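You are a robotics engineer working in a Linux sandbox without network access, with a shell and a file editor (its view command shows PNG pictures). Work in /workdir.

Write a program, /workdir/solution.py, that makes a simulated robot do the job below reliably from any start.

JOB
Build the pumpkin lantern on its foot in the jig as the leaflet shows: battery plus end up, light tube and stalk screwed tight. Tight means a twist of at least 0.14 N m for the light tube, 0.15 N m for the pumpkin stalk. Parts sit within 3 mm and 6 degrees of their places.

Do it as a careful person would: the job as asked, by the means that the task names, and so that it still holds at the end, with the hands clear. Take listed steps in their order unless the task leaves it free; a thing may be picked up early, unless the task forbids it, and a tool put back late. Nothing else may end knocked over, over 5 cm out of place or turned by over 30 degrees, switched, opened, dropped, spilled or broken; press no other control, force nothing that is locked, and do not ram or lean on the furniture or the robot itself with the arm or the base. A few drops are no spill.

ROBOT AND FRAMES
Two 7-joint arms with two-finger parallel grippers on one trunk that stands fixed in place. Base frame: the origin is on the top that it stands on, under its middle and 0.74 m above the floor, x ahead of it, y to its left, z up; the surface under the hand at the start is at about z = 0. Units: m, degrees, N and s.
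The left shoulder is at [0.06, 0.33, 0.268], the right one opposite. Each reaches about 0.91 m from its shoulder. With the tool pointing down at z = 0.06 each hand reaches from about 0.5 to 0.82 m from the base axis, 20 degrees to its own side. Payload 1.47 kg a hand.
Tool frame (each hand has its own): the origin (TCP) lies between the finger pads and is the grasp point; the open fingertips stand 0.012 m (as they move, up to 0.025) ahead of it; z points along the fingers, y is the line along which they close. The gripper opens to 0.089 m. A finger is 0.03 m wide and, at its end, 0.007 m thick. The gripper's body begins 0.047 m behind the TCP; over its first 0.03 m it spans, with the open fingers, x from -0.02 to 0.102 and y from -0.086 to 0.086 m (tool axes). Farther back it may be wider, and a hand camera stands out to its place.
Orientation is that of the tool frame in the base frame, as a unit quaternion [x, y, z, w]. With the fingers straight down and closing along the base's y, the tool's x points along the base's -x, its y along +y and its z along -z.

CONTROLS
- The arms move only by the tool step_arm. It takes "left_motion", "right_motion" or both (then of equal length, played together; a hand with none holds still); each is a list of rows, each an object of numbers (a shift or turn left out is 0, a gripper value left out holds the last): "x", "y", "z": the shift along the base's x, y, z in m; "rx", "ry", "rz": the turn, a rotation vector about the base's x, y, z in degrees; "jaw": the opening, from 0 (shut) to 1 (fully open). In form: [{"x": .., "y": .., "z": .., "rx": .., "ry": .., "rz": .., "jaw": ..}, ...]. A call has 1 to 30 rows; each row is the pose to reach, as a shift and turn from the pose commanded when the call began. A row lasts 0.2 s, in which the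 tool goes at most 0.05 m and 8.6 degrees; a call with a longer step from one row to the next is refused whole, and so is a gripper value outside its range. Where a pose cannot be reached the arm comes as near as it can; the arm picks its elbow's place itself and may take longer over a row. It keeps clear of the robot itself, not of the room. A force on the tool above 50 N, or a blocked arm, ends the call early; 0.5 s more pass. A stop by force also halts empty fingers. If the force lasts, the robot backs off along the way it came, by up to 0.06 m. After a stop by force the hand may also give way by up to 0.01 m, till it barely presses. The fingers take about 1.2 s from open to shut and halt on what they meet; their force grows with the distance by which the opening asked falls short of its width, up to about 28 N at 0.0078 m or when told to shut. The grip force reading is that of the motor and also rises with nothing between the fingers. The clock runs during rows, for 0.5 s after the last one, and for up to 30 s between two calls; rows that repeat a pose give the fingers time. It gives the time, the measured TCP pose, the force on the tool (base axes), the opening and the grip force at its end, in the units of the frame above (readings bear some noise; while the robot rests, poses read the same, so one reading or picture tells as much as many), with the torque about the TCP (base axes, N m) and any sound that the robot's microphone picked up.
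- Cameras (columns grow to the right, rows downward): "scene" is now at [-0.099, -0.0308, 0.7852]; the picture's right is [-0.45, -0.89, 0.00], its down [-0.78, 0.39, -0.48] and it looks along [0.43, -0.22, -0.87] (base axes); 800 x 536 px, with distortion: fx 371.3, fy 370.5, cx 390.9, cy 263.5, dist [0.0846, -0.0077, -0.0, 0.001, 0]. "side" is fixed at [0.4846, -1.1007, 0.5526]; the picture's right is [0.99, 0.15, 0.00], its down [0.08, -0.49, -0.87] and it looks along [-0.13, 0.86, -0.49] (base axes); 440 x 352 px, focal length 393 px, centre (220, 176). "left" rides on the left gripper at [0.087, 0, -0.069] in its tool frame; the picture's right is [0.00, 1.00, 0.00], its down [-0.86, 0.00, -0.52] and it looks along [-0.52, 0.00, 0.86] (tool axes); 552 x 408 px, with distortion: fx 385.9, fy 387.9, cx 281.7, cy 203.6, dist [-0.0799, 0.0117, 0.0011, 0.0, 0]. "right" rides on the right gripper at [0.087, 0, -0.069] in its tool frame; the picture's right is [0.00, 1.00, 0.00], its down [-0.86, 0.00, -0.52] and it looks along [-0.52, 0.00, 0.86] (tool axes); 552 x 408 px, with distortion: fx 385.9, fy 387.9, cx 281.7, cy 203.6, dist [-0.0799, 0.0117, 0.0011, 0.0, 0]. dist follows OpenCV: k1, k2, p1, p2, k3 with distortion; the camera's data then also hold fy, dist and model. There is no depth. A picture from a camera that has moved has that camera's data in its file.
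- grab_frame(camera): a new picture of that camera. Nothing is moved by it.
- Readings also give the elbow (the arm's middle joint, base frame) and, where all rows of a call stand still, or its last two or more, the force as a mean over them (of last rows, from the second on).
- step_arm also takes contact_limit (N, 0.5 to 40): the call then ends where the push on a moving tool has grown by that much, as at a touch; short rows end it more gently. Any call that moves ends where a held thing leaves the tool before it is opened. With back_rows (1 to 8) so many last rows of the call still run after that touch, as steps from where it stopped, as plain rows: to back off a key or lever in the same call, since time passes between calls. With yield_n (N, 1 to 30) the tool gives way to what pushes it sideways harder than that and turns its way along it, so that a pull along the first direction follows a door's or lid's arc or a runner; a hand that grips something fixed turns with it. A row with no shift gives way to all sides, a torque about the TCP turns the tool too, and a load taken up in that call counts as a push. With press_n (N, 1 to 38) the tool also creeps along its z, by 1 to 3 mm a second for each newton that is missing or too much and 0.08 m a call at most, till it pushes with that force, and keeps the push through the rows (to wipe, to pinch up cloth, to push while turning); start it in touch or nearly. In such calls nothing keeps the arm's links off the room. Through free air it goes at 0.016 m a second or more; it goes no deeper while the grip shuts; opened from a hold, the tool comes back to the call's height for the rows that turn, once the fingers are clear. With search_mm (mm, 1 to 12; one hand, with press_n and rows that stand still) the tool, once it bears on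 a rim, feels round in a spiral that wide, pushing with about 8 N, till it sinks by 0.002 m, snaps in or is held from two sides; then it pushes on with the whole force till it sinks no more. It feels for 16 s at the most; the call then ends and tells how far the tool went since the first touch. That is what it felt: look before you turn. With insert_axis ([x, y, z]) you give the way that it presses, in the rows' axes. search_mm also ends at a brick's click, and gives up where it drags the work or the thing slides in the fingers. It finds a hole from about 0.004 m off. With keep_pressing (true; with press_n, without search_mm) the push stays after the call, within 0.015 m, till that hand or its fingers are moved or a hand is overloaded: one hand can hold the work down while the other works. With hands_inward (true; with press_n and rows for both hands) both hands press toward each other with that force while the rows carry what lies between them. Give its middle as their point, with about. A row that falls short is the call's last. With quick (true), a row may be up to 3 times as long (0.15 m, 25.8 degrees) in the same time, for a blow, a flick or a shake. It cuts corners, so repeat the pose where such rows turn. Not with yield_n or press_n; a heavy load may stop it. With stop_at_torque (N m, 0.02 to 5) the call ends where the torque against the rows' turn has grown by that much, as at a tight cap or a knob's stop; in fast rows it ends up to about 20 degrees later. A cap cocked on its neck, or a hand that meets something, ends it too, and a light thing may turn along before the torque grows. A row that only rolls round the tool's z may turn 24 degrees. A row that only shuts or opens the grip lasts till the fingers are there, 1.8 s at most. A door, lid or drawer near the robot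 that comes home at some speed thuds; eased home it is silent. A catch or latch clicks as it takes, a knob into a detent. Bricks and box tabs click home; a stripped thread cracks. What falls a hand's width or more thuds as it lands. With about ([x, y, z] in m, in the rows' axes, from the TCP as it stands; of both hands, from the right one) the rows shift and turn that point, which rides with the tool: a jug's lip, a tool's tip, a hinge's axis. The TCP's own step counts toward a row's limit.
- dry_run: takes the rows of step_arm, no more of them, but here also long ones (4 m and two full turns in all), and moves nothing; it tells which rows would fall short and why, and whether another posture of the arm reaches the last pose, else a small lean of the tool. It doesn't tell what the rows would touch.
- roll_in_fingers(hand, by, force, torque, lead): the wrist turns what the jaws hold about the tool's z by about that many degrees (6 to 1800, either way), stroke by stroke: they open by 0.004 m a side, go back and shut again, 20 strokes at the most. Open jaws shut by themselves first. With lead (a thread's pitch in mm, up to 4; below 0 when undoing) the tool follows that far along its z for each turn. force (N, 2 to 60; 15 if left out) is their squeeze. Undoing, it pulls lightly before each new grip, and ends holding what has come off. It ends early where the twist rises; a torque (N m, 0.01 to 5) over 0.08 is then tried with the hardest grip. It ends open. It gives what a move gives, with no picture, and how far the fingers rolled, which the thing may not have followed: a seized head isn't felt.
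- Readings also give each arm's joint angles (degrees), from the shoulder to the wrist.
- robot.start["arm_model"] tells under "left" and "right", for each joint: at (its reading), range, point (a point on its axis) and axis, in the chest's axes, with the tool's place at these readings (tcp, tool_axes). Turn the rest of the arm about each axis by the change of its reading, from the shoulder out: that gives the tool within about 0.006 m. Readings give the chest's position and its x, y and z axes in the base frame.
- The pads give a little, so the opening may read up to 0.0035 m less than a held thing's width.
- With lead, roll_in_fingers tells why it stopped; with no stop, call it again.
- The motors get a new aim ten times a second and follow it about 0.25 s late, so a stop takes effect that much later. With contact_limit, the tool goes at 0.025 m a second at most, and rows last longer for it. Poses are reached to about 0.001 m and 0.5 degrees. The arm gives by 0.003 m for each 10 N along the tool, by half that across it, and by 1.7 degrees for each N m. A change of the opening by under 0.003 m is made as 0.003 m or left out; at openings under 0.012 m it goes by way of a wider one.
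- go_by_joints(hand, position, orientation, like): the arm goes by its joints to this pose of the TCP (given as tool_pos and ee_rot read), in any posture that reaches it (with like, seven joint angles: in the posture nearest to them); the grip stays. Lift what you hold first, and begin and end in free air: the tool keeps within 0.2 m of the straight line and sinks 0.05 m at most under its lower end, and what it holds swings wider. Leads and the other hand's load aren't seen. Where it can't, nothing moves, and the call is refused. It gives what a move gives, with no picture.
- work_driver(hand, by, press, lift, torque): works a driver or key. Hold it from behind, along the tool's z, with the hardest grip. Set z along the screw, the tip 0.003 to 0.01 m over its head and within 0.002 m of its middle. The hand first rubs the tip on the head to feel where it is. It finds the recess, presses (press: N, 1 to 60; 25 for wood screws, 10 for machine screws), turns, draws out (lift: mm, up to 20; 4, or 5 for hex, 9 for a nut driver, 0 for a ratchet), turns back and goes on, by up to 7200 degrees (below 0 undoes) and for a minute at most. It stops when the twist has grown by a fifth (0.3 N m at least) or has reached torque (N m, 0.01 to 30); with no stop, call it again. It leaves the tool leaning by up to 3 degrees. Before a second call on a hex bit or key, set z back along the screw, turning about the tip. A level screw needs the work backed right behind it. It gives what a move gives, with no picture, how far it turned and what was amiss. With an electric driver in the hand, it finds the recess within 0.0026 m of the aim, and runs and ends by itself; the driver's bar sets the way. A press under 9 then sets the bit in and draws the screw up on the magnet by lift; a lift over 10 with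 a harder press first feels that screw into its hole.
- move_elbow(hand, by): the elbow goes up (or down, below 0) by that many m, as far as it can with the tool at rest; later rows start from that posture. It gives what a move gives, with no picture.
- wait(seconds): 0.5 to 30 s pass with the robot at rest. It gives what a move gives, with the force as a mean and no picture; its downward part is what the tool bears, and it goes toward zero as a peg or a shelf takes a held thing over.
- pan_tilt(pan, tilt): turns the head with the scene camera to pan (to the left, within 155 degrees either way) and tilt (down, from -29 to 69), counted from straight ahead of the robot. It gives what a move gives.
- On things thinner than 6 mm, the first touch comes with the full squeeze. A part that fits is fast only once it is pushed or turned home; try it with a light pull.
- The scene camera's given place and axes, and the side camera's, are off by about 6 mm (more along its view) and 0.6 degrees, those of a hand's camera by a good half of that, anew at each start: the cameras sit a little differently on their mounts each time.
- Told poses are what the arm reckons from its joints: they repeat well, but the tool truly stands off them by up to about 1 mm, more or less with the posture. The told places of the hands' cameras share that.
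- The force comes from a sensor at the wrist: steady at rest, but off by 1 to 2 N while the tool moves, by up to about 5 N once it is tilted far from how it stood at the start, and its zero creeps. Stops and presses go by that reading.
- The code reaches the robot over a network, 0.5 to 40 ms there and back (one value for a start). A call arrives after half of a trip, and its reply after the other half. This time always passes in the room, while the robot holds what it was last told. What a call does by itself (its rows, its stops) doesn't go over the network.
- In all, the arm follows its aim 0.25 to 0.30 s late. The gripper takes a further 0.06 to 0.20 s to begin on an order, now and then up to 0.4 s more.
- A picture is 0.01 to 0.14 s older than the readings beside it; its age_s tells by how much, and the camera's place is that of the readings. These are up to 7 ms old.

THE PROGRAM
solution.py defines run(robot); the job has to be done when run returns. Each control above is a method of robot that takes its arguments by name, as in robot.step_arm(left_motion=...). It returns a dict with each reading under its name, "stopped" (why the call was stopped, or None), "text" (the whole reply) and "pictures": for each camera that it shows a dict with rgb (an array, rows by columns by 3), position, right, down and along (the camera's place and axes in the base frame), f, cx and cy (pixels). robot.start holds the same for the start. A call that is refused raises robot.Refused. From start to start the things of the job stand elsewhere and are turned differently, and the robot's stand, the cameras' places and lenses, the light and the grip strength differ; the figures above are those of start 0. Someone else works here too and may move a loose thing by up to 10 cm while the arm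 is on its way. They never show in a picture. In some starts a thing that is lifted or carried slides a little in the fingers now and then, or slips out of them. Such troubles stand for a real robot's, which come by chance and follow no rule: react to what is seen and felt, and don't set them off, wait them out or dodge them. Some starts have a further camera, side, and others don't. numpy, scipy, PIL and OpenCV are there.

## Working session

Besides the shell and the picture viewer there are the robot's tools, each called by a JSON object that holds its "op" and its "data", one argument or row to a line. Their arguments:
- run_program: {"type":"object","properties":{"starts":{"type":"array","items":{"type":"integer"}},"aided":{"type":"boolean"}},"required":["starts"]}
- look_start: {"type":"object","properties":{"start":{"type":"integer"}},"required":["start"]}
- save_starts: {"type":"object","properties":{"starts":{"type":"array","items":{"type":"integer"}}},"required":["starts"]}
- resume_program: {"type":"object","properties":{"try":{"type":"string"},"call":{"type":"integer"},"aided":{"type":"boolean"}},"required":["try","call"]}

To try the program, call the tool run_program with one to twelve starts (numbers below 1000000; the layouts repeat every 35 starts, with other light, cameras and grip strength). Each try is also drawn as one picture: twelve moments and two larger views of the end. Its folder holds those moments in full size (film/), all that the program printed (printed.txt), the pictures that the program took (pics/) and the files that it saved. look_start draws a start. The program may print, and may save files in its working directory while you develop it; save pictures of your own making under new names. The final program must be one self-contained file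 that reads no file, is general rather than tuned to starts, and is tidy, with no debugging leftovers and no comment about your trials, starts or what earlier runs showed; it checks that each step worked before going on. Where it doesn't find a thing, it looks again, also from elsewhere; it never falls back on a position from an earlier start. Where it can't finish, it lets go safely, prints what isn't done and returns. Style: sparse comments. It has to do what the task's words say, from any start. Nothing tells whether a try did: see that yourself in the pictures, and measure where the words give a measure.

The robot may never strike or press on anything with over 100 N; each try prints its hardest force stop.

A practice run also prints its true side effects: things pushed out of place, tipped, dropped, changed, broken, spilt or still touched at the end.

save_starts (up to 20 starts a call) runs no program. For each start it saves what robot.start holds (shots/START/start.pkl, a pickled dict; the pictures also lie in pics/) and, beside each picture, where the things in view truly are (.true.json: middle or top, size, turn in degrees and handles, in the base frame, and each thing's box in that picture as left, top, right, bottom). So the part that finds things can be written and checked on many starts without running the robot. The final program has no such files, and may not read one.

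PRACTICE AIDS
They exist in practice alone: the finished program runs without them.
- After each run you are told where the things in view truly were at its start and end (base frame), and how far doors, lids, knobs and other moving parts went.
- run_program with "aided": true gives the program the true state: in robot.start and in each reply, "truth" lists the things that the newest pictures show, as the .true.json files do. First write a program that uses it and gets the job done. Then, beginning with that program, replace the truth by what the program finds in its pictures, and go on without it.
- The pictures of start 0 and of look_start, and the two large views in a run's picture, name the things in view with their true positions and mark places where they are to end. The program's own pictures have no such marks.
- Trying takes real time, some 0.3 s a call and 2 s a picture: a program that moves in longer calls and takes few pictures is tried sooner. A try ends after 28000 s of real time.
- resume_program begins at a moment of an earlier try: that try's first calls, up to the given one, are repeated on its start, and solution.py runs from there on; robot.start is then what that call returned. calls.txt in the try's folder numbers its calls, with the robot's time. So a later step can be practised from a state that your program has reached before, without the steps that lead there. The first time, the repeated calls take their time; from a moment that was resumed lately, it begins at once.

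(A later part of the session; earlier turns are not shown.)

```bash
cd /workdir/dev; cat c_fit.py d_see.py
```

```text
from b_arm import *
#<<<


# ---------------------------------------------------------------- fitting models to pictures

class Shape:
    """A solid made of lofts; each loft is a stack of convex rings (stations, points, 3)."""

    def __init__(self, lofts):
        self.vertices = np.vstack([loft.reshape(-1, 3) for loft in lofts])
        self.slices, faces, first = [], [], 0
        for loft in lofts:
            n, m = loft.shape[:2]
            index = first + np.arange(n * m).reshape(n, m)
            self.slices += [index[i:i + 2].ravel() for i in range(n - 1)]
            after = np.roll(index, -1, 1)
            faces += list(np.stack([index[:-1], after[:-1], after[1:], index[1:]], -1).reshape(-1, 4))
            faces += [index[0, ::-1], index[-1]]
            first += n * m
        self.normals = unit([np.cross(self.vertices[f], self.vertices[np.roll(f, -1)]).sum(0) for f in faces])
        sides = {}
        for k, f in enumerate(faces):
            for a, b in zip(f, np.roll(f, -1)):
                sides.setdefault((min(a, b), max(a, b)), []).append(k)
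        self.edges, self.sides = np.array(list(sides)), np.array(list(sides.values()))
        self.faces = faces

    def surface(self, step):
        """Points about a step apart on the surface, with their normals."""
        points, normals = [], []
        for face, normal in zip(self.faces, self.normals):
            corners = self.vertices[face]
            n = int(np.ptp(corners, axis=0).max() / step) + 1
            u, v = (g.reshape(-1, 1, 1) for g in np.meshgrid(*[(np.arange(n) + 0.5) / n] * 2))
            rim = corners + u * (np.roll(corners, -1, 0) - corners)
            points.append((rim + v ** 2 * (corners.mean(0) - rim)).reshape(-1, 3))
            normals.append(np.tile(normal, (len(points[-1]), 1)))
        points, normals = np.vstack(points), np.vstack(normals)
        keep = spread(points, step)
        return points[keep], normals[keep]

    def mask(self, pic, T, scale=1):
        local = apply(inv(pic.pose) @ T, self.vertices)
        out = np.zeros(pic.size[::-1] * scale, np.uint8)
        if local[:, 2].min() > 0.01:
            px = np.round(((pic.lens(local) + 0.5) * scale - 0.5) * 16).astype(np.int32)
            for s in self.slices:
                cv2.fillConvexPoly(out, cv2.convexHull(px[s]), 1, shift=4)
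        return out

    def outline(self, pic, T, step=0.002):
        """Points on the outer contour in the shape's frame, and their outward normals in the picture."""
        eye = apply(inv(T), pic.pose[:3, 3])
        a, b = self.vertices[self.edges].transpose(1, 0, 2)
        facing = np.einsum("esk,ek->es", self.normals[self.sides], eye - (a + b) / 2) > 0
        rim = np.flatnonzero(facing[:, 0] != facing[:, 1])
        count = np.maximum(1, np.round(np.linalg.norm(b - a, axis=1)[rim] / step)).astype(int)
        share = ((np.arange(count.sum()) - np.repeat(count.cumsum() - count, count) + 0.5) / np.repeat(count, count))[:, None]
        rim = np.repeat(rim, count)
        points = a[rim] + share * (b - a)[rim]
        px, normal = edge_normals(pic, T, points, (b - a)[rim])
        mask = self.mask(pic, T, 2)
        ahead, behind = (sample(mask, (px + s * 1.2 * normal) * 2 + 0.5) > 0 for s in (1, -1))
        normal[ahead] *= -1
        keep = (ahead != behind) & pic.inside(px, 4)
        return points[keep], normal[keep]


def spread(points, step):
    """Indices of points that lie at least a step apart, the outermost first."""
    tree, free, keep = cKDTree(points), np.ones(len(points), bool), []
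    for i in np.argsort(-np.linalg.norm(points - points.mean(0), axis=1)):
        if free[i]:
            keep.append(i)
            free[tree.query_ball_point(points[i], step)] = False
    return keep


def edge_normals(pic, T, points, along):
    px = pic.project(apply(T, points))
    tangent = unit(pic.project(apply(T, points + 1e-4 * unit(along))) - px)
    return px, tangent[:, ::-1] * [1, -1]


def sample(image, px):
    px = np.asarray(px, np.float32)
    flat = px.reshape(len(px), -1, 2)
    out = cv2.remap(image, flat[..., 0], flat[..., 1], cv2.INTER_LINEAR, borderMode=cv2.BORDER_REPLICATE)
    return out.reshape(px.shape[:-1] + image.shape[2:])


def find_edges(image, px, normal, reach):
    """Offsets along the normals to the strongest edge, and its strength.

    In a plain image only a falling edge counts; in a colour image any change does."""
    t = np.arange(-reach - 1, reach + 1.01, 0.5)
    side = normal[:, None, ::-1] * [1, -1]
    line = px[:, None] + t[:, None] * normal[:, None]
    profile = sum(sample(image, line + s * side) for s in (-0.7, 0, 0.7)) / 3
    change = profile[:, :-2] - profile[:, 2:]
    change = np.linalg.norm(change, axis=2) if change.ndim == 3 else change
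    t = t[1:-1]
    peak = (change[:, 1:-1] >= change[:, :-2]) & (change[:, 1:-1] >= change[:, 2:])
    best = np.argmax(peak * change[:, 1:-1] * (1 - 0.5 * (t[1:-1] / reach) ** 2), 1) + 1
    row = np.arange(len(px))
    left, mid, right = (change[row, best + k] for k in (-1, 0, 1))
    fine = np.clip(0.5 * (left - right) / np.minimum(left - 2 * mid + right, -1e-6), -0.5, 0.5)
    return t[best] + 0.5 * fine, mid * peak[row, best - 1]


def solve(residuals, sigma, offset, scale, rounds=4):
    """Robust Gauss-Newton on pixel residuals, with a prior that pulls offset + x to zero."""
    x, sigma = np.zeros(len(sigma)), np.asarray(sigma, float)
    r = residuals(x)
    J = np.column_stack([(residuals(d) - r) / 1e-5 for d in np.eye(len(x)) * 1e-5])
    for _ in range(rounds):
        e = r + J @ x
        w = 1 / (1 + (e / scale) ** 2) ** 2 / scale ** 2 / 4
        H = J.T @ (J * w[:, None]) + np.diag(sigma ** -2)
        x = x - np.linalg.solve(H, J.T @ (w * e) + (offset + x) / sigma ** 2)
    return x, r + J @ x
from c_fit import *
#<<<


# ---------------------------------------------------------------- colours

def pixel_grid(pic, step):
    return np.stack(np.meshgrid(*[np.arange(step // 2, n, step) for n in pic.size]), -1).reshape(-1, 2)


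def table_tone(pic):
    """The colour of the bare top in this picture, or None if too little of it shows."""
    grid = pixel_grid(pic, 8)
    c = cv2.blur(pic.rgb, (5, 5))[grid[:, 1], grid[:, 0]] + 1.0
    x, y, _ = pic.on_plane(grid, 0).T
    grey = ((x > 0) & (x < 0.8) & (abs(y) < 0.6) & (c.min(1) > 0.72 * c.max(1)) & (c[:, 1] > 50) & (c.max(1) < 215)
            & (pic.hidden[grid[:, 1], grid[:, 0]] == 0))
    return np.median(c[grey] / c[grey, 1:2], 0) * np.median(c[grey, 1]) if grey.sum() > 150 else None


def closed(mask, size):
    return cv2.morphologyEx(mask.astype(np.uint8), cv2.MORPH_CLOSE, cv2.getStructuringElement(cv2.MORPH_ELLIPSE, (size, size)))


def colour(pic, name):
    """The mask of one colour class, after balancing white on the top."""
    if "hsv" not in pic.cache:
        smooth = (cv2.GaussianBlur(pic.rgb.astype(np.float32), (0, 0), 0.8) + 1) / pic.tone.astype(np.float32)
        pic.cache["hsv"] = cv2.split(cv2.cvtColor(smooth, cv2.COLOR_RGB2HSV))
    if name not in pic.cache:
        h, s, v = pic.cache["hsv"]
        rules = {
            "orange": lambda: (h > 6) & (h < 29) & ((s > 0.64) & (v > 0.5) | (s > 0.45) & (v > 1.25)),
            "brown": lambda: (h > 12) & (h < 30.5) & (s > np.where(v < 0.45, 0.19, 0.3)) & (s < 0.68) & (v < 1.15),
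            "wood": lambda: (h > 30.5) & (h < 44) & (s > 0.27) & (s < 0.62) & (v > 0.75),
            "lime": lambda: (h > 68) & (h < 99) & (s > 0.38),
            "green": lambda: (h > 99) & (h < 140) & (s > 0.22),
            "cream": lambda: (s < 0.25) & (v > 1.36) | (v > 0.48) & (s > 0.065) & (s < 0.33) & (h > 22) & (h < 65),
            "blue": lambda: closed((h > 205) & (h < 255) & (s > 0.2) & (v > 0.22), 9),
            "gold": lambda: closed((h > 26) & (h < 52) & (s > 0.3), 7),
            "black": lambda: (s < 0.3) & (v < 0.68)}
        pic.cache[name] = rules[name]().astype(np.float32)
    return pic.cache[name]


def light(pic):
    """The picture in linear light, where a blurred edge stays in its place."""
    if "light" not in pic.cache:
        pic.cache["light"] = (((pic.rgb + 1.0) / pic.tone) ** 2.2).astype(np.float32)
    return pic.cache["light"]


def hull_mask(pic, points):
    local = apply(inv(pic.pose), points)
    ahead = local[:, 2] > 0.35 * np.linalg.norm(local, axis=1)
    mask = np.zeros(pic.size[::-1], np.uint8)
    if ahead.sum() > 2:
        cv2.fillConvexPoly(mask, cv2.convexHull(np.round(pic.lens(local[ahead])).astype(np.int32)), 1)
    return mask


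def grown(mask, size):
    return cv2.dilate(mask, np.ones((size, size), np.uint8))


def block(pic, points, mask=None):
    """Enters the hull of these points, or a mask of them, in the picture's depth."""
    where = grown(hull_mask(pic, points) if mask is None else mask, 7) > 0
    pic.depth[where] = np.minimum(pic.depth[where], np.linalg.norm(points - pic.pose[:3, 3], axis=1).min())


def block_boxes(pic, T, boxes):
    eye = apply(inv(T), pic.pose[:3, 3])
    for lo, hi in boxes:
        y, x = np.nonzero(hull_mask(pic, apply(T, box_points(lo, hi, 0.015)))[::2, ::2])
        if len(x):
            rays = pic.rays(np.column_stack([2 * x, 2 * y])) @ T[:3, :3] + 1e-9
            depth = np.full(pic.depth.shape, FAR, np.float32)
            depth[2 * y, 2 * x] = np.minimum((lo - eye) / rays, (hi - eye) / rays).max(1)
            pic.depth = np.minimum(pic.depth, cv2.erode(depth, np.ones((5, 5), np.uint8)))


# ---------------------------------------------------------------- leaflet and foot

BOARD = np.array([[-0.21, -0.096, 0.002], [0.21, -0.096, 0.002], [0.21, 0.056, 0.264], [-0.21, 0.056, 0.264]])
FOOT_TOP, FOOT_FLAT, SLOT_RADIUS = 0.018, 0.046, 0.031
# Edges of a fully open finger as its own camera sees them, in the tool frame.
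FINGER_EDGES = np.array([[[10, 44.5, 11.8], [-10, 44.5, 11.8]], [[-15.05, 44.5, 6], [-15.05, 44.5, -8]],
                         [[15.3, 51.66, 8.5], [15.3, 51.66, -2]], [[15.3, 46.8, 10.9], [15.3, 50, 10.9]]]) / 1000
MOUNT_PLAY = np.repeat([0.004, 0.006], 3)


def flat(x, y, yaw, z=0.0):
    return frame((x, y, z), turn(EZ, yaw))


def along_edges(corners, n):
    """Points along a closed polygon, and the direction of the edge at each."""
    step = np.roll(corners, -1, 0) - corners
    share = (np.arange(n)[:, None, None] + 0.5) / n
    return (corners + share * step).reshape(-1, 3), np.tile(unit(step), (n, 1))


def leaflet_points():
    share = np.linspace(0, 1, 24)[:, None, None]
    front = np.linspace(BOARD[0], BOARD[1], 32) + share * (BOARD[3] - BOARD[0])
    back = np.linspace(BOARD[3], BOARD[2], 16) + share[::2] * [0, 0.04, -0.264]
    return np.vstack([front.reshape(-1, 3), back.reshape(-1, 3), box_points([-0.21, -0.096, 0], [0.21, 0.096, 0], 0.02)])


def find_leaflet(pic, near=None):
    """The pose of the leaflet, whose rim is brighter than what lies round it, and that contrast."""
    bright = np.log(cv2.GaussianBlur((pic.rgb / pic.tone).min(2).astype(np.float32), (0, 0), 1.2) + 0.05)
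    bright[pic.hidden > 0] = np.nan
    bright = cv2.copyMakeBorder(bright[1:-1, 1:-1], 1, 1, 1, 1, cv2.BORDER_CONSTANT, value=np.nan)
    rim, along = along_edges(BOARD, 12)
    inward = np.cross(unit(np.cross(BOARD[1] - BOARD[0], BOARD[3] - BOARD[0])), along)
    best, span = (np.array([0.55, 0, -90.0]), [0.36, 0.52, 66]) if near is None else (near, [0.12, 0.12, 18])
    for step, spin in ((0.02, 6), (0.006, 2), (0.002, 0.5)):
        xy = np.stack(np.meshgrid(*[c + np.arange(-s, s + 1e-6, step) for c, s in zip(best[:2], span)], [0]), -1)
        xy, found = xy.reshape(-1, 1, 3), []
        for yaw in best[2] + np.arange(-span[2], span[2] + 1e-6, spin):
            a, b = (sample(bright, pic.project(xy + (rim + s * (0.7 * step + 0.003) * inward) @ turn(EZ, yaw).T))
                    for s in (1, -1))
            score = np.nansum(np.clip(a - np.maximum(b, 0.05), -0.1, 0.25), 1) / len(rim)
            found.append((score.max(), *xy[score.argmax(), 0, :2], yaw))
        contrast, *best = max(found)
        span = [1.5 * step, 1.5 * step, 1.5 * spin]
    return np.array(best), contrast


def top_view(pic, image, centre, reach, step, z):
    ticks = np.arange(-reach, reach + step / 2, step)
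    points = np.stack(np.meshgrid(centre[0] + ticks, centre[1] + ticks, [z]), -1)[:, :, 0]
    px = pic.project(points)
    return sample(image * (pic.hidden == 0), px) * pic.inside(px), points


def find_foot(pic, centre, reach):
    """A first pose of the foot, a dark disc within six wooden blocks, and how well it matches."""
    step = 0.002
    dark, points = top_view(pic, colour(pic, "black"), centre, reach + 0.07, step, 0.016)
    wood = top_view(pic, colour(pic, "wood"), centre, reach + 0.07, step, 0.016)[0]
    x, y = np.meshgrid(*[np.arange(-35, 36) * step] * 2)
    disc = (np.hypot(x, y) < 0.044).astype(np.float32)
    dark = cv2.filter2D(dark, -1, disc / disc.sum())
    found = []
    for yaw in np.arange(0, 60, 3.0):
        a = np.radians(wrap(np.degrees(np.arctan2(y, x)) - yaw, 60))
        blocks = ((abs(np.hypot(x, y) * np.cos(a) - 0.054) < 0.007) & (abs(np.hypot(x, y) * np.sin(a)) < 0.015))
        score = dark * cv2.filter2D(wood, -1, (blocks / blocks.sum()).astype(np.float32))
        found.append((score.max(), *points.reshape(-1, 3)[score.argmax(), :2], yaw))
    score, *best = max(found)
    return flat(*best), score


def foot_edges(pic, T):
    """Points on the foot's rim and slots, with normals that point from light to dark."""
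    corners = np.array([heading(30 + 60 * k) for k in range(6)]) * FOOT_FLAT / np.cos(np.pi / 6) + FOOT_TOP * EZ
    points, along = along_edges(corners, 14)
    inward = np.cross(EZ, along)
    sheer = (inward * unit(apply(inv(T), pic.pose[:3, 3]) - points)).sum(1) > -0.01
    parts = [(points[sheer], along[sheer])]
    slot = np.array([[1, -1, 0], [1, 1, 0], [-1, 1, 0], [-1, -1, 0]]) * [0.0043, 0.0063, 0] + [SLOT_RADIUS, 0, FOOT_TOP]
    parts += [along_edges(slot @ turn(EZ, 60 * k).T, 3) for k in range(6)]
    points, along = (np.vstack(p) for p in zip(*parts))
    px, normal = edge_normals(pic, T, points, along)
    normal *= np.sign(((pic.project(apply(T, points + 1e-3 * np.cross(EZ, along))) - px) * normal).sum(1))[:, None]
    keep = pic.inside(px, 6) & (sample(pic.hidden, px) == 0)
    return points[keep], px[keep], normal[keep]


def fit_fingers(pics):
    """A first correction of the camera's mount, and the fingers' outline as (points, normals, pixels)."""
    pic, image = pics[0], np.max([light(p)[..., 1] for p in pics], 0)
    a, b = np.vstack([FINGER_EDGES, FINGER_EDGES * [1, -1, 1]]).transpose(1, 0, 2)
    points, along = np.linspace(a, b, 40).reshape(-1, 3), np.tile(b - a, (40, 1))
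    px, normal = edge_normals(pic, pic.tool, points, along)
    middle = np.sign(points[:, 1:2]) * [0, 0.047, 0] + [0.003, 0, -0.003]
    normal *= np.sign(((pic.project(apply(pic.tool, middle)) - px) * normal).sum(1))[:, None]
    local, ticks = apply(inv(pic.told) @ pic.tool, points), np.arange(-0.012, 0.012, 0.0007)
    bright, found = np.log(cv2.GaussianBlur(image, (0, 0), 1) + 0.03), []
    for z in np.arange(-0.018, 0.019, 0.002):
        shifts = np.stack(np.meshgrid(ticks, ticks, [z]), -1).reshape(-1, 1, 3)
        px = pic.lens(local[::3] - shifts)
        score = np.clip(sample(bright, px - 2 * normal[::3]) - sample(bright, px + 2 * normal[::3]), -0.3, 0.8).mean(1)
        found.append((score.max(), *shifts[score.argmax(), 0]))
    d = np.r_[max(found)[1:], 0, 0, 0]
    for reach in (4, 2, 1.5):
        px = pic.lens(apply(inv(twist(d)), local))
        at = px + find_edges(image ** 0.7, px, normal, reach)[0][:, None] * normal
        d = d + solve(lambda x: ((pic.lens(apply(inv(twist(d + x)), local)) - at) * normal).sum(1), MOUNT_PLAY, d, reach / 3)[0]
    return twist(d), (points, normal, at)


def fit_foot(pics, T, calibrate=False):
    """Refines the foot's pose and, if asked, finds the correction of the camera's mount. Also gives the share that fits."""
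    mount, fingers = fit_fingers(pics) if calibrate else (inv(pics[0].told) @ pics[0].pose, None)
    sigma = np.r_[0.02, 0.02, 2e-4, 1e-3, 1e-3, 0.1, MOUNT_PLAY * (1 if calibrate else 1e-5)]
    for reach in (12, 10, 8) * calibrate + (6, 4, 2.5, 1.5, 1.5):
        seen = []
        for pic in pics:
            pic.pose = pic.told @ mount
            points, px, normal = foot_edges(pic, T)
            if len(points):
                offset, strength = find_edges(light(pic)[..., 1] ** 0.7, px, normal, reach)
                seen.append((pic, *[v[strength > 0.012] for v in (points, normal, px + offset[:, None] * normal)]))
        count = sum(len(s[1]) for s in seen)
        if count < 20:
            return T, mount, 0.0

        def residuals(x):
            marks = [(T @ twist(x[:6]), *s) for s in seen] + ([(pics[0].tool, pics[0], *fingers)] if calibrate else [])
            return np.concatenate([((pic.lens(apply(inv(pic.pose @ twist(x[6:])) @ pose, points)) - at) * normal).sum(1)
                                   for pose, pic, points, normal, at in marks])

        lean = rotvec(turn(EZ, -bearing(T[:3, 0])) @ T[:3, :3])
        drift = np.r_[mount[:3, 3], rotvec(mount[:3, :3])] * calibrate
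        x, left = solve(residuals, sigma, np.r_[0, 0, T[2, 3], lean[:2], 0, drift], max(0.35, reach / 3))
        T, mount = T @ twist(x[:6]), mount @ twist(x[6:])
    if calibrate: log("fingers", np.median(abs(left[count:])), np.mean(abs(left[count:]) < 0.8))  # DBG
    return T, mount, np.mean(abs(left[:count]) < 0.8)
```

```bash
cd /workdir/dev; cat e_parts.py f_rig.py
```

```text
from d_see import *
#<<<


# ---------------------------------------------------------------- the parts

def lathe(profile, n=24, flutes=0.0):
    a = np.linspace(0, 2 * np.pi, n, endpoint=False)
    ring = np.column_stack([np.cos(a), np.sin(a), 0 * a]) * (1 + flutes * np.cos(7 * a))[:, None]
    return np.array([r * ring + z * EZ for z, r in profile]) / 1000


def lobe_lofts():
    """The origin lies midway between the tabs, z runs along them and x points to the belly."""
    table = np.array([[0, 25.6, 8.2, 9.4, 30.0], [0.35, 23.2, 8.5, 8.8, 28.0], [0.62, 18.5, 7.6, 8.7, 23.9],
                      [0.84, 11.6, 7.6, 6.5, 18.8], [1, 1.1, 4.7, 6.4, 11.6]])
    table = np.vstack([table[:0:-1] * [-1, 1, 1, 1, 1], table])
    u = np.linspace(-1, 1, 19)
    u = (u + np.sin(u * np.pi / 2)) / 2
    middle, outer, inner, half = CubicSpline(table[:, 0], table[:, 1:])(u).T[..., None]
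    a = np.linspace(0, 2 * np.pi, 20, endpoint=False)
    x = middle + np.where(np.cos(a) > 0, outer, inner) * np.cos(a)
    body = np.stack([x, half * np.sin(a), 42.6 * u[:, None] + 0 * x], -1)
    tab = np.array([[[i * (4.0 - cut), j * (6.0 - cut), z] for i, j in ((1, -1), (1, 1), (-1, 1), (-1, -1))]
                    for z, cut in ((42.6, 0), (53.8, 0), (56, 1.5))])
    return [body / 1000, tab / 1000, tab[::-1] * [1, 1, -1] / 1000]


def leaf_lofts():
    side = np.array([[10, 3.1], [12.5, 8], [16.2, 12.3], [22.5, 15.8], [28.7, 16.2], [35, 13.8], [43.3, 8.1], [51.7, 0.2]])
    rim = np.vstack([side * [1, -1], side[::-1]])
    return [lathe([(0, 11), (8, 11)]), np.array([np.column_stack([rim, np.full(len(rim), z)]) for z in (0, 2)]) / 1000]


class Kind:
    """Shape and colours of a part. Paint lists (up to this z, colour); downs are its ways of resting."""

    def __init__(self, name, lofts, paint, mark, tint, downs, symmetry, count=1, least=0.45):
        self.name, self.shape, self.paint, self.symmetry, self.count = name, Shape(lofts), paint, symmetry, count
        self.mark, self.tint, self.least = mark, np.array(tint, np.float32), least
        self.points, self.normals = self.shape.surface(0.004)
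        self.hull = self.points[spread(self.points, 0.013)]
        self.centre = self.points.mean(0)
        self.radius = np.linalg.norm(self.points - self.centre, axis=1).max()
        self.probes = spread(self.points, self.radius / 7)
        self.rests = []
        for down in downs:
            R = axes(-np.array(down, float), EY).T
            self.rests.append(frame(-(R @ self.centre) * [1, 1, 0] - (self.shape.vertices @ R[2]).min() * EZ, R))

    def outline(self, pic, T):
        """The outer contour and the near side of the line between two colours."""
        points, normal = self.shape.outline(pic, T)
        if len(self.paint) > 1:
            z = next(top for top, name in self.paint if name)
            out = np.array([heading(a) for a in range(0, 360, 10)])
            out = out[out @ unit(apply(inv(T), pic.pose[:3, 3]) - z * EZ) > 0.25]
            ring = out * self.shape.vertices[0, 0] + z * EZ
            if len(ring):
                px, across = edge_normals(pic, T, ring, np.cross(EZ, out))
                across *= np.sign(((pic.project(apply(T, ring + 1e-3 * EZ)) - px) * across).sum(1))[:, None]
                points, normal = np.vstack([points, ring[pic.inside(px, 4)]]), np.vstack([normal, across[pic.inside(px, 4)]])
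        return points, normal

    def colours(self, points):
        """For each colour, which of these points have it."""
        band = np.searchsorted([top for top, _ in self.paint], points[:, 2])
        return [(name, band == k) for k, (_, name) in enumerate(self.paint) if name]


BATTERY = Kind("battery", [lathe([(0, 7), (33.5, 7), (48.8, 7), (48.9, 2.7), (50.5, 2.7)])],
               [(0.0005, None), (0.0335, "blue"), (0.0475, "gold"), (1, None)], ("blue", 0.002), (0.7, 0, -0.7), [-EZ, EX, EZ], 0, least=0.35)
TUBE = Kind("light tube", [lathe([(0, 16.5), (16, 16.5), (16.1, 16), (97.5, 16), (99.5, 14), (99.6, 3.9), (133, 3.9)])],
            [(0.016, "black"), (0.1, "cream"), (1, None)], ("cream", 0.008), (0, 0, 0), [EX, -EZ], 0)
LOBE = Kind("lobe", lobe_lofts(), [(1, "orange")], ("orange", 0.008), (1, -1.3, 0), [(1, 0, 0.19), (-0.6, 0.8, 0), -EX], 360, 6)
CROWN = Kind("crown", [lathe([(0, 43.6), (8, 43.6), (14.4, 38.6), (14.5, 13), (24.4, 13)], 40)],
             [(1, "green")], ("green", 0.012), (-0.6, 1.2, -0.6), [-EZ, EZ, (0.36, 0, 1)], 0)
LEAF = Kind("leaf", leaf_lofts(), [(1, "lime")], ("lime", 0.005), (0, 1, -1.3), [-EZ, EZ], 360)
STALK = Kind("stalk", [lathe([(0, 13.5), (3, 13.5), (8, 12.2), (16, 11.25), (24, 11), (32, 11.4)], 28, 0.065)],
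             [(1, "brown")], ("brown", 0.006), (1, 0, -1), [-EZ, (1, 0, 0.07), EZ], 360 / 7, least=0.6)
KINDS = (LOBE, CROWN, LEAF, TUBE, STALK, BATTERY)


class Thing:
    """A part at a pose, which is in the tool frame while a hand holds it."""

    def __init__(self, kind, pose, quality=0.0):
        self.kind, self.pose, self.quality = kind, pose, quality
        self.shown, self.placed, self.grasp, self.misses = 0.0, False, None, 0

    def centre(self):
        return apply(self.pose, self.kind.centre)


def soft(pic, name):
    if ("soft", name) not in pic.cache:
        pic.cache["soft", name] = cv2.GaussianBlur(colour(pic, name), (0, 0), 1.0)
    return pic.cache["soft", name]


def contrast(pic, kind):
    """The picture with one more channel in which this kind stands out."""
    if kind not in pic.cache:
        f = light(pic)
        pic.cache[kind] = np.dstack([f ** 0.6, 3 * (f @ kind.tint) / (f.sum(2) + 0.25)])
    return pic.cache[kind]


def cover_depth(pic, kind):
    """The picture's depth together with the racks and the lobes, behind which a smaller part may lie."""
    if ("cover", kind) not in pic.cache:
        depth = pic.depth.copy()
        for name, height in [("orange", 0.04)] * (kind is not LOBE) + [("wood", 0.02)] * (kind not in (LOBE, BATTERY)):
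            y, x = np.nonzero(cv2.morphologyEx(colour(pic, name), cv2.MORPH_OPEN, np.ones((7, 7), np.uint8)))
            if len(x):
                far = np.linalg.norm(pic.on_plane(np.column_stack([x, y]), height) - pic.pose[:3, 3], axis=1)
                depth[y, x] = np.minimum(depth[y, x], far)
        pic.cache["cover", kind] = depth
    return pic.cache["cover", kind]


def agreement(kind, pics, poses):
    """For many poses: the share of the near side that is in view, and the share of that in the right colour."""
    poses = np.asarray(poses)
    points, normals = kind.points[kind.probes], kind.normals[kind.probes]
    right, seen, near = np.zeros((3, len(poses)))
    for pic in pics:
        T = (inv(pic.pose) @ poses).transpose(0, 2, 1)
        local = points @ T[:, :3, :3] + T[:, 3:, :3]
        px = pic.lens(local)
        facing = np.clip(-3 * ((normals @ T[:, :3, :3]) * unit(local)).sum(2), 0, 1)
        clear = pic.inside(px) & (sample(cover_depth(pic, kind), px) > np.linalg.norm(local, axis=2)) & (local[..., 2] > 0.02)
        for name, which in kind.colours(points):
            weight = facing[:, which] / np.sqrt(which.sum())
            right += (weight * clear[:, which] * sample(soft(pic, name), px[:, which])).sum(1)
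            seen += (weight * clear[:, which]).sum(1)
            near += weight.sum(1)
    return seen / (near + 1e-6), right / (seen + 1e-6)


def likeness(kind, pics, poses):
    seen, right = agreement(kind, pics, poses)
    return seen * right + 0.6 * (1 - seen)


def moved(T, about, d):
    """The pose after a small motion d that is given in the frame about."""
    return about @ twist(d) @ inv(about) @ T


def shaken(kind, pics, T, about, sigma, rng, rounds=4):
    """The pose near T whose colours agree best, by a narrowing random search."""
    mean, sigma = np.zeros(6), np.asarray(sigma, float)
    width = sigma
    for _ in range(rounds):
        d = mean + rng.normal(size=(250, 6)) * width
        steps = np.tile(np.eye(4), (len(d), 1, 1))
        steps[:, :3, :3], steps[:, :3, 3] = Rotation.from_rotvec(d[:, 3:]).as_matrix(), d[:, :3]
        score = likeness(kind, pics, about @ steps @ inv(about) @ T) - 0.003 * ((d / sigma) ** 2).sum(1)
        best = d[np.argsort(-score)[:20]]
        mean, width = best.mean(0), best.std(0) + 0.05 * sigma
    return moved(T, about, mean)


def fit(kind, pics, T, about, sigma, reaches=(8, 5, 3, 2, 1.5)):
    """Lays the outline on the pictures' edges; sigma is the freedom in the frame about. Gives a Thing.

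    The pose is that of the first picture's hand; the other hand may see it a little shifted."""
    total, start, sigma = np.zeros(9), T, np.r_[sigma, [0.001] * 3]

    def poses(d):
        pose = moved(start, about, d[:6])
        return {pic: pose if pic.hand == pics[0].hand else shifted(pose, d[6:]) for pic in pics}

    for reach in reaches:
        seen, count = [], 0
        for pic, T in poses(total).items():
            points, normal = kind.outline(pic, T)
            if not len(points):
                continue
            px = pic.project(apply(T, points))
            clear = sample(cover_depth(pic, kind), px + normal) > np.linalg.norm(apply(T, points) - pic.pose[:3, 3], axis=1) + 0.002
            offset, strength = find_edges(contrast(pic, kind), px, normal, reach)
            good = strength > 0.04
            for name, which in kind.colours(points):
                if len(kind.paint) == 1:
                    rough, fall = find_edges(soft(pic, name), px[which], normal[which], reach + 1.5)
                    good[which] &= fall > 0.15
                    offset[which] = rough if reach > 3 else offset[which]
            count += clear.sum()
            seen.append((pic, *[v[good & clear] for v in (points, normal, px + offset[:, None] * normal)]))
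        if sum(len(s[1]) for s in seen) < 8:
            return Thing(kind, start)

        def residuals(x):
            pose = poses(total + x)
            return np.concatenate([((pic.project(apply(pose[pic], points)) - at) * normal).sum(1) for pic, points, normal, at in seen])

        x, left = solve(residuals, sigma, total, max(0.4, reach / 3))
        total = total + x
    T = moved(start, about, total[:6])
    shown, right = agreement(kind, pics, [T])
    thing = Thing(kind, T, np.exp(-(left / 1.2) ** 2).sum() / count * min(1, right[0] / 0.8))
    thing.shown = shown[0]
    return thing


def freedom(kind, T, views):
    """How far a resting part may differ from the pose T, in the base's axes."""
    spin = 0.3 if kind.symmetry or abs(T[2, 2]) < 0.9 else 1e-4
    lean = (0.12 if views > 1 else 0.03) if kind is LOBE else 0.01 if abs(T[2, 2]) < 0.9 else 0.002
    return np.array([0.01, 0.01, 0.008 if views > 1 else 0.002, lean, lean, spin])


def refit(kind, pics, T, **options):
    return fit(kind, pics, T, frame(apply(T, kind.centre)), freedom(kind, T, len(pics)), **options)


def locate(kind, pics, pixel, rng, credit):
    """The resting pose that best explains the patch at this pixel of the first picture."""
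    ticks = np.linspace(-0.45, 0.45, 5) * kind.radius
    shifts = np.stack(np.meshgrid(ticks, ticks, [0]), -1).reshape(-1, 3)
    guesses = []
    for order, rest in enumerate(kind.rests):
        period = kind.symmetry if abs(rest[2, 2]) > 0.99 else 360
        for lift in (0, 0.018) if len(pics) > 1 or kind is LOBE else (0,):
            spot = pics[0].on_plane([pixel], apply(rest, kind.centre)[2] + lift)[0]
            poses = np.array([[flat(*spot[:2], yaw, lift) @ rest] * len(shifts) for yaw in np.arange(0, period + 0.1, 15)])
            poses[..., :3, 3] += shifts
            poses = poses.reshape(-1, 4, 4)
            weight = 3 if len(pics) == 1 else 1
            odds = 0.04 * order * weight + 3 * lift * (weight - 1)
            score = likeness(kind, pics, poses) - odds / 3 - lift
            best = poses[score.argmax()]
            guesses.append((score.max(), odds, best))
            long = 0 if kind is LEAF else 2
            opposed = poses[:, :3, long] @ best[:3, long] < -0.7
            if opposed.any():
                guesses.append((score[opposed].max(), odds, poses[opposed][score[opposed].argmax()]))
    guesses.sort(key=lambda g: -g[0])
    found = [(-1, Thing(kind, guesses[0][2]))]
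    for score, odds, T in guesses[:6]:
        best = max(f[0] for f in found)
        if score > max(0.5, guesses[0][0] - (0.15 if best > 0.7 else 0.3)) and best < 0.88:
            about, sigma = frame(apply(T, kind.centre)), freedom(kind, T, len(pics))
            T = shaken(kind, pics, T, about, np.minimum(sigma, [kind.radius / 8] * 3 + [0.12] * 3), rng, 3)
            thing = refit(kind, pics, T)
            found.append((credit(thing) - odds, thing))
    return max(found, key=lambda f: f[0])[1]
from e_parts import *
#<<<


# ---------------------------------------------------------------- the robot

class Trouble(Exception):
    """A step did not work."""


class Rig:
    """Moves the arms clear of the room and takes pictures."""

    def __init__(self, robot):
        self.robot, self.state = robot, dict(robot.start)
        chest = np.array(self.state["chest position"])
        self.arms = {h: Arm(self.state["arm_model"][h], chest) for h in HANDS}
        self.camera = {h: inv(self.tool(h)) @ Picture(self.state["pictures"][h]).told for h in HANDS}
        self.mount = {h: np.eye(4) for h in HANDS}
        self.tones = {}
        self.solids = {"mast": mast_points()}
        self.walls = [(EX, -0.3)]
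        self.things, self.held = [], {h: None for h in HANDS}
        self.floor = 0.15
        self.rng = np.random.default_rng(0)

    def call(self, name, **arguments):
        reply = getattr(self.robot, name)(**arguments)
        self.state.update(reply)
        NOW[0] = self.state["t"]  # DBG
        self.trace(name, arguments, reply)  # DBG
        if reply["stopped"] and "contact_limit" not in arguments: log("stopped", name, reply["stopped"])  # DBG
        if "sound" in reply["text"]: log("sound", [l for l in reply["text"].split("\n") if "sound" in l])  # DBG
        for hand, thing in self.held.items():
            if thing and self.width(hand) < thing.grasp.width / 2:
                self.held[hand] = None
                raise Trouble(f"the {thing.kind.name} slipped out of the {hand} hand")
        return reply

    def attempt(self, step, *arguments):
        """Runs one step and tells whether it worked."""
        try:
            step(*arguments)
            return True
        except Exception as why:
            print(f"{step.__name__}: {why}")
            self.snapshot(step, why)  # DBG
            return False

    def tool(self, hand):
        return frame(self.state[hand + "_tool_pos"], Rotation.from_quat(self.state[hand + "_ee_rot"]).as_matrix())

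    def joints(self, hand):
        return np.radians(self.state[hand + "_joint angles"])

    def width(self, hand):
        return self.state[hand + "_grip_width"]

    def force(self, hand):
        return np.array(self.state[hand + "_ft_force"])

    def balls(self, q, hand):
        arm = self.arms[hand]
        return np.column_stack([arm.spheres(arm.links(q[None]))[0], arm.radii])

    def develop(self, data, camera):
        pic = Picture(data)
        if camera in HANDS:
            pic.hand, pic.tool, pic.pose = camera, pic.told @ inv(self.camera[camera]), pic.told @ self.mount[camera]
        globe = unit(box_points([-1, -1, -1], [1, 1, 1], 0.7))
        for hand in HANDS:
            boxes = hand_boxes(self.width(hand))
            block_boxes(pic, self.tool(hand), boxes[:6] if hand == camera else boxes)
            for *centre, radius in self.balls(self.joints(hand), hand):
                block(pic, centre + 1.1 * radius * globe)
        mast = self.solids["mast"]
        for lo, hi in ((0, 0.08), (0.08, 0.116), (0.116, 0.3), (0.25, 0.6)):
            block(pic, mast[(mast[:, 2] > lo) & (mast[:, 2] < hi)])
        tone = table_tone(pic)
        tones = self.tones.setdefault(camera, [])
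        if tone is not None:
            tones.append(tone)
        usual = np.median(tones, 0) if tones else np.full(3, 125.0)
        pic.tone = usual / usual[1] * (usual if tone is None else tone)[1]
        return pic

    def picture(self, camera):
        for _ in range(3 * (camera in HANDS)):
            before = self.tool(camera)
            self.call("wait", seconds=0.5)
            if gap(before, self.tool(camera))[0] < 0.0025:
                break
        reply = self.robot.grab_frame(camera=camera)
        self.truth = reply.get("truth")  # DBG
        return self.develop(reply["pictures"][camera], camera)

    def space(self, hand, width=None, load="held", skip=(), other=None, **margins):
        """The obstacles for one arm; other is a planned (joints, tool pose, opening) of the second arm."""
        second = OTHER[hand]
        q, tool, opening = other or (self.joints(second), self.tool(second), self.width(second))
        points = [apply(tool, hand_points(opening))] + [p for name, p in self.solids.items() if name not in skip]
        points += [apply(t.pose, t.kind.points) for t in self.things if t not in skip]
        theirs, mine = self.held[second], self.held[hand]
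        if theirs and "held" not in skip:
            points.append(apply(tool @ theirs.pose, theirs.kind.points))
        if isinstance(load, str):
            load = apply(mine.pose, mine.kind.hull) if mine else None
        margins.setdefault("floor", self.floor)
        return Space(self.arms[hand], np.vstack(points), self.balls(q, second), self.walls,
                     self.width(hand) if width is None else width, load, **margins)

    def ranked(self, hand, goals, space, costs=0.0):
        """Clear postures for these tool poses, best first, as (cost, index of the goal, joints)."""
        goals = np.asarray(goals)
        costs = np.zeros(len(goals)) + costs
        free = np.flatnonzero(space.hand_slack(goals) >= 0)
        if not len(free):
            return []
        arm = self.arms[hand]
        q, index = arm.postures(goals[free])
        if not len(q):
            return []
        index, slack = free[index], space.slack(q)
        cost = costs[index] + arm.strain(q) + 0.25 * np.abs(q - self.joints(hand)).max(1)
        return [(cost[k], index[k], q[k]) for k in np.argsort(cost) if slack[k] >= 0]

    def travel(self, hand, goal, q, space=None):
        """Goes by a planned way to this pose and posture; False if there is none."""
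        space = space or self.space(hand)
        for attempt in range(3):
            path = space.route(self.joints(hand), q, self.rng, plain=not attempt)
            if path is None:
                return False
            if self.follow(hand, path, goal):
                return True
        return False

    def follow(self, hand, path, goal):
        """Goes through these postures, halving each stretch that bends too much or is refused."""
        while path:
            here = self.joints(hand)
            tools = self.arms[hand].tool(np.linspace(here, path[0], 11))
            points, T = tools[:, :3, 3], tools[-1] if len(path) > 1 else goal
            if (np.linalg.norm(points - np.linspace(points[0], points[-1], 11), axis=1).max() > 0.12
                    or min(points[0, 2], points[-1, 2]) - points[:, 2].min() > 0.03):
                path.insert(0, (here + path[0]) / 2)
                continue
            try:
                reply = self.call("go_by_joints", hand=hand, position=T[:3, 3].tolist(), like=np.degrees(path[0]).tolist(),
                                  orientation=Rotation.from_matrix(T[:3, :3]).as_quat().tolist())
            except self.robot.Refused:
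                log("refused", hand, np.degrees(here).round(), np.degrees(path[0]).round())  # DBG
                if np.abs(path[0] - here).max() < 0.25:
                    return False
                path.insert(0, (here + path[0]) / 2)
                continue
            if np.abs(self.joints(hand) - path[0]).max() > 0.5: log("posture", np.degrees(self.joints(hand)).round(), np.degrees(path[0]).round())  # DBG
            if reply["stopped"]:
                raise Trouble(f"the {hand} arm stopped on its way: {reply['stopped']}")
            path.pop(0)
        return True

    def go(self, hand, goals, costs=0.0, space=None):
        """Goes to the best of these poses that can be reached; gives its index or None."""
        space = space or self.space(hand)
        for _, index, q in self.ranked(hand, goals, space, costs)[:4]:
            if self.travel(hand, goals[index], q, space):
                return index
        return None

    def line(self, hand, goal, step=0.02, **options):
        """Moves the tool straight to a pose."""
        here = self.tool(hand)
        distance, degrees = gap(here, goal)
        n = int(np.clip(np.ceil(max(distance / step, degrees / 6)), 1, 30))
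        whole = np.r_[goal[:3, 3] - here[:3, 3], np.degrees(rotvec(goal[:3, :3] @ here[:3, :3].T))]
        rows = [dict(zip(("x", "y", "z", "rx", "ry", "rz"), (whole * (k + 1) / n).tolist())) for k in range(n)]
        return self.call("step_arm", **{hand + "_motion": rows}, **options)

    def jaw(self, hand, width):
        self.call("step_arm", **{hand + "_motion": [{"jaw": float(np.clip(width / OPEN, 0, 1))}]})
        return self.width(hand)

    def view_pose(self, hand, target, distance, azimuth, slant):
        """The tool pose from which the camera looks at a point along this azimuth, so many degrees off the plumb."""
        R = turn(np.cross(EZ, heading(azimuth)), -slant) @ axes(-EZ, np.cross(EZ, heading(azimuth)))
        return frame(target - distance * R[:, 2], R) @ inv(self.camera[hand])
```

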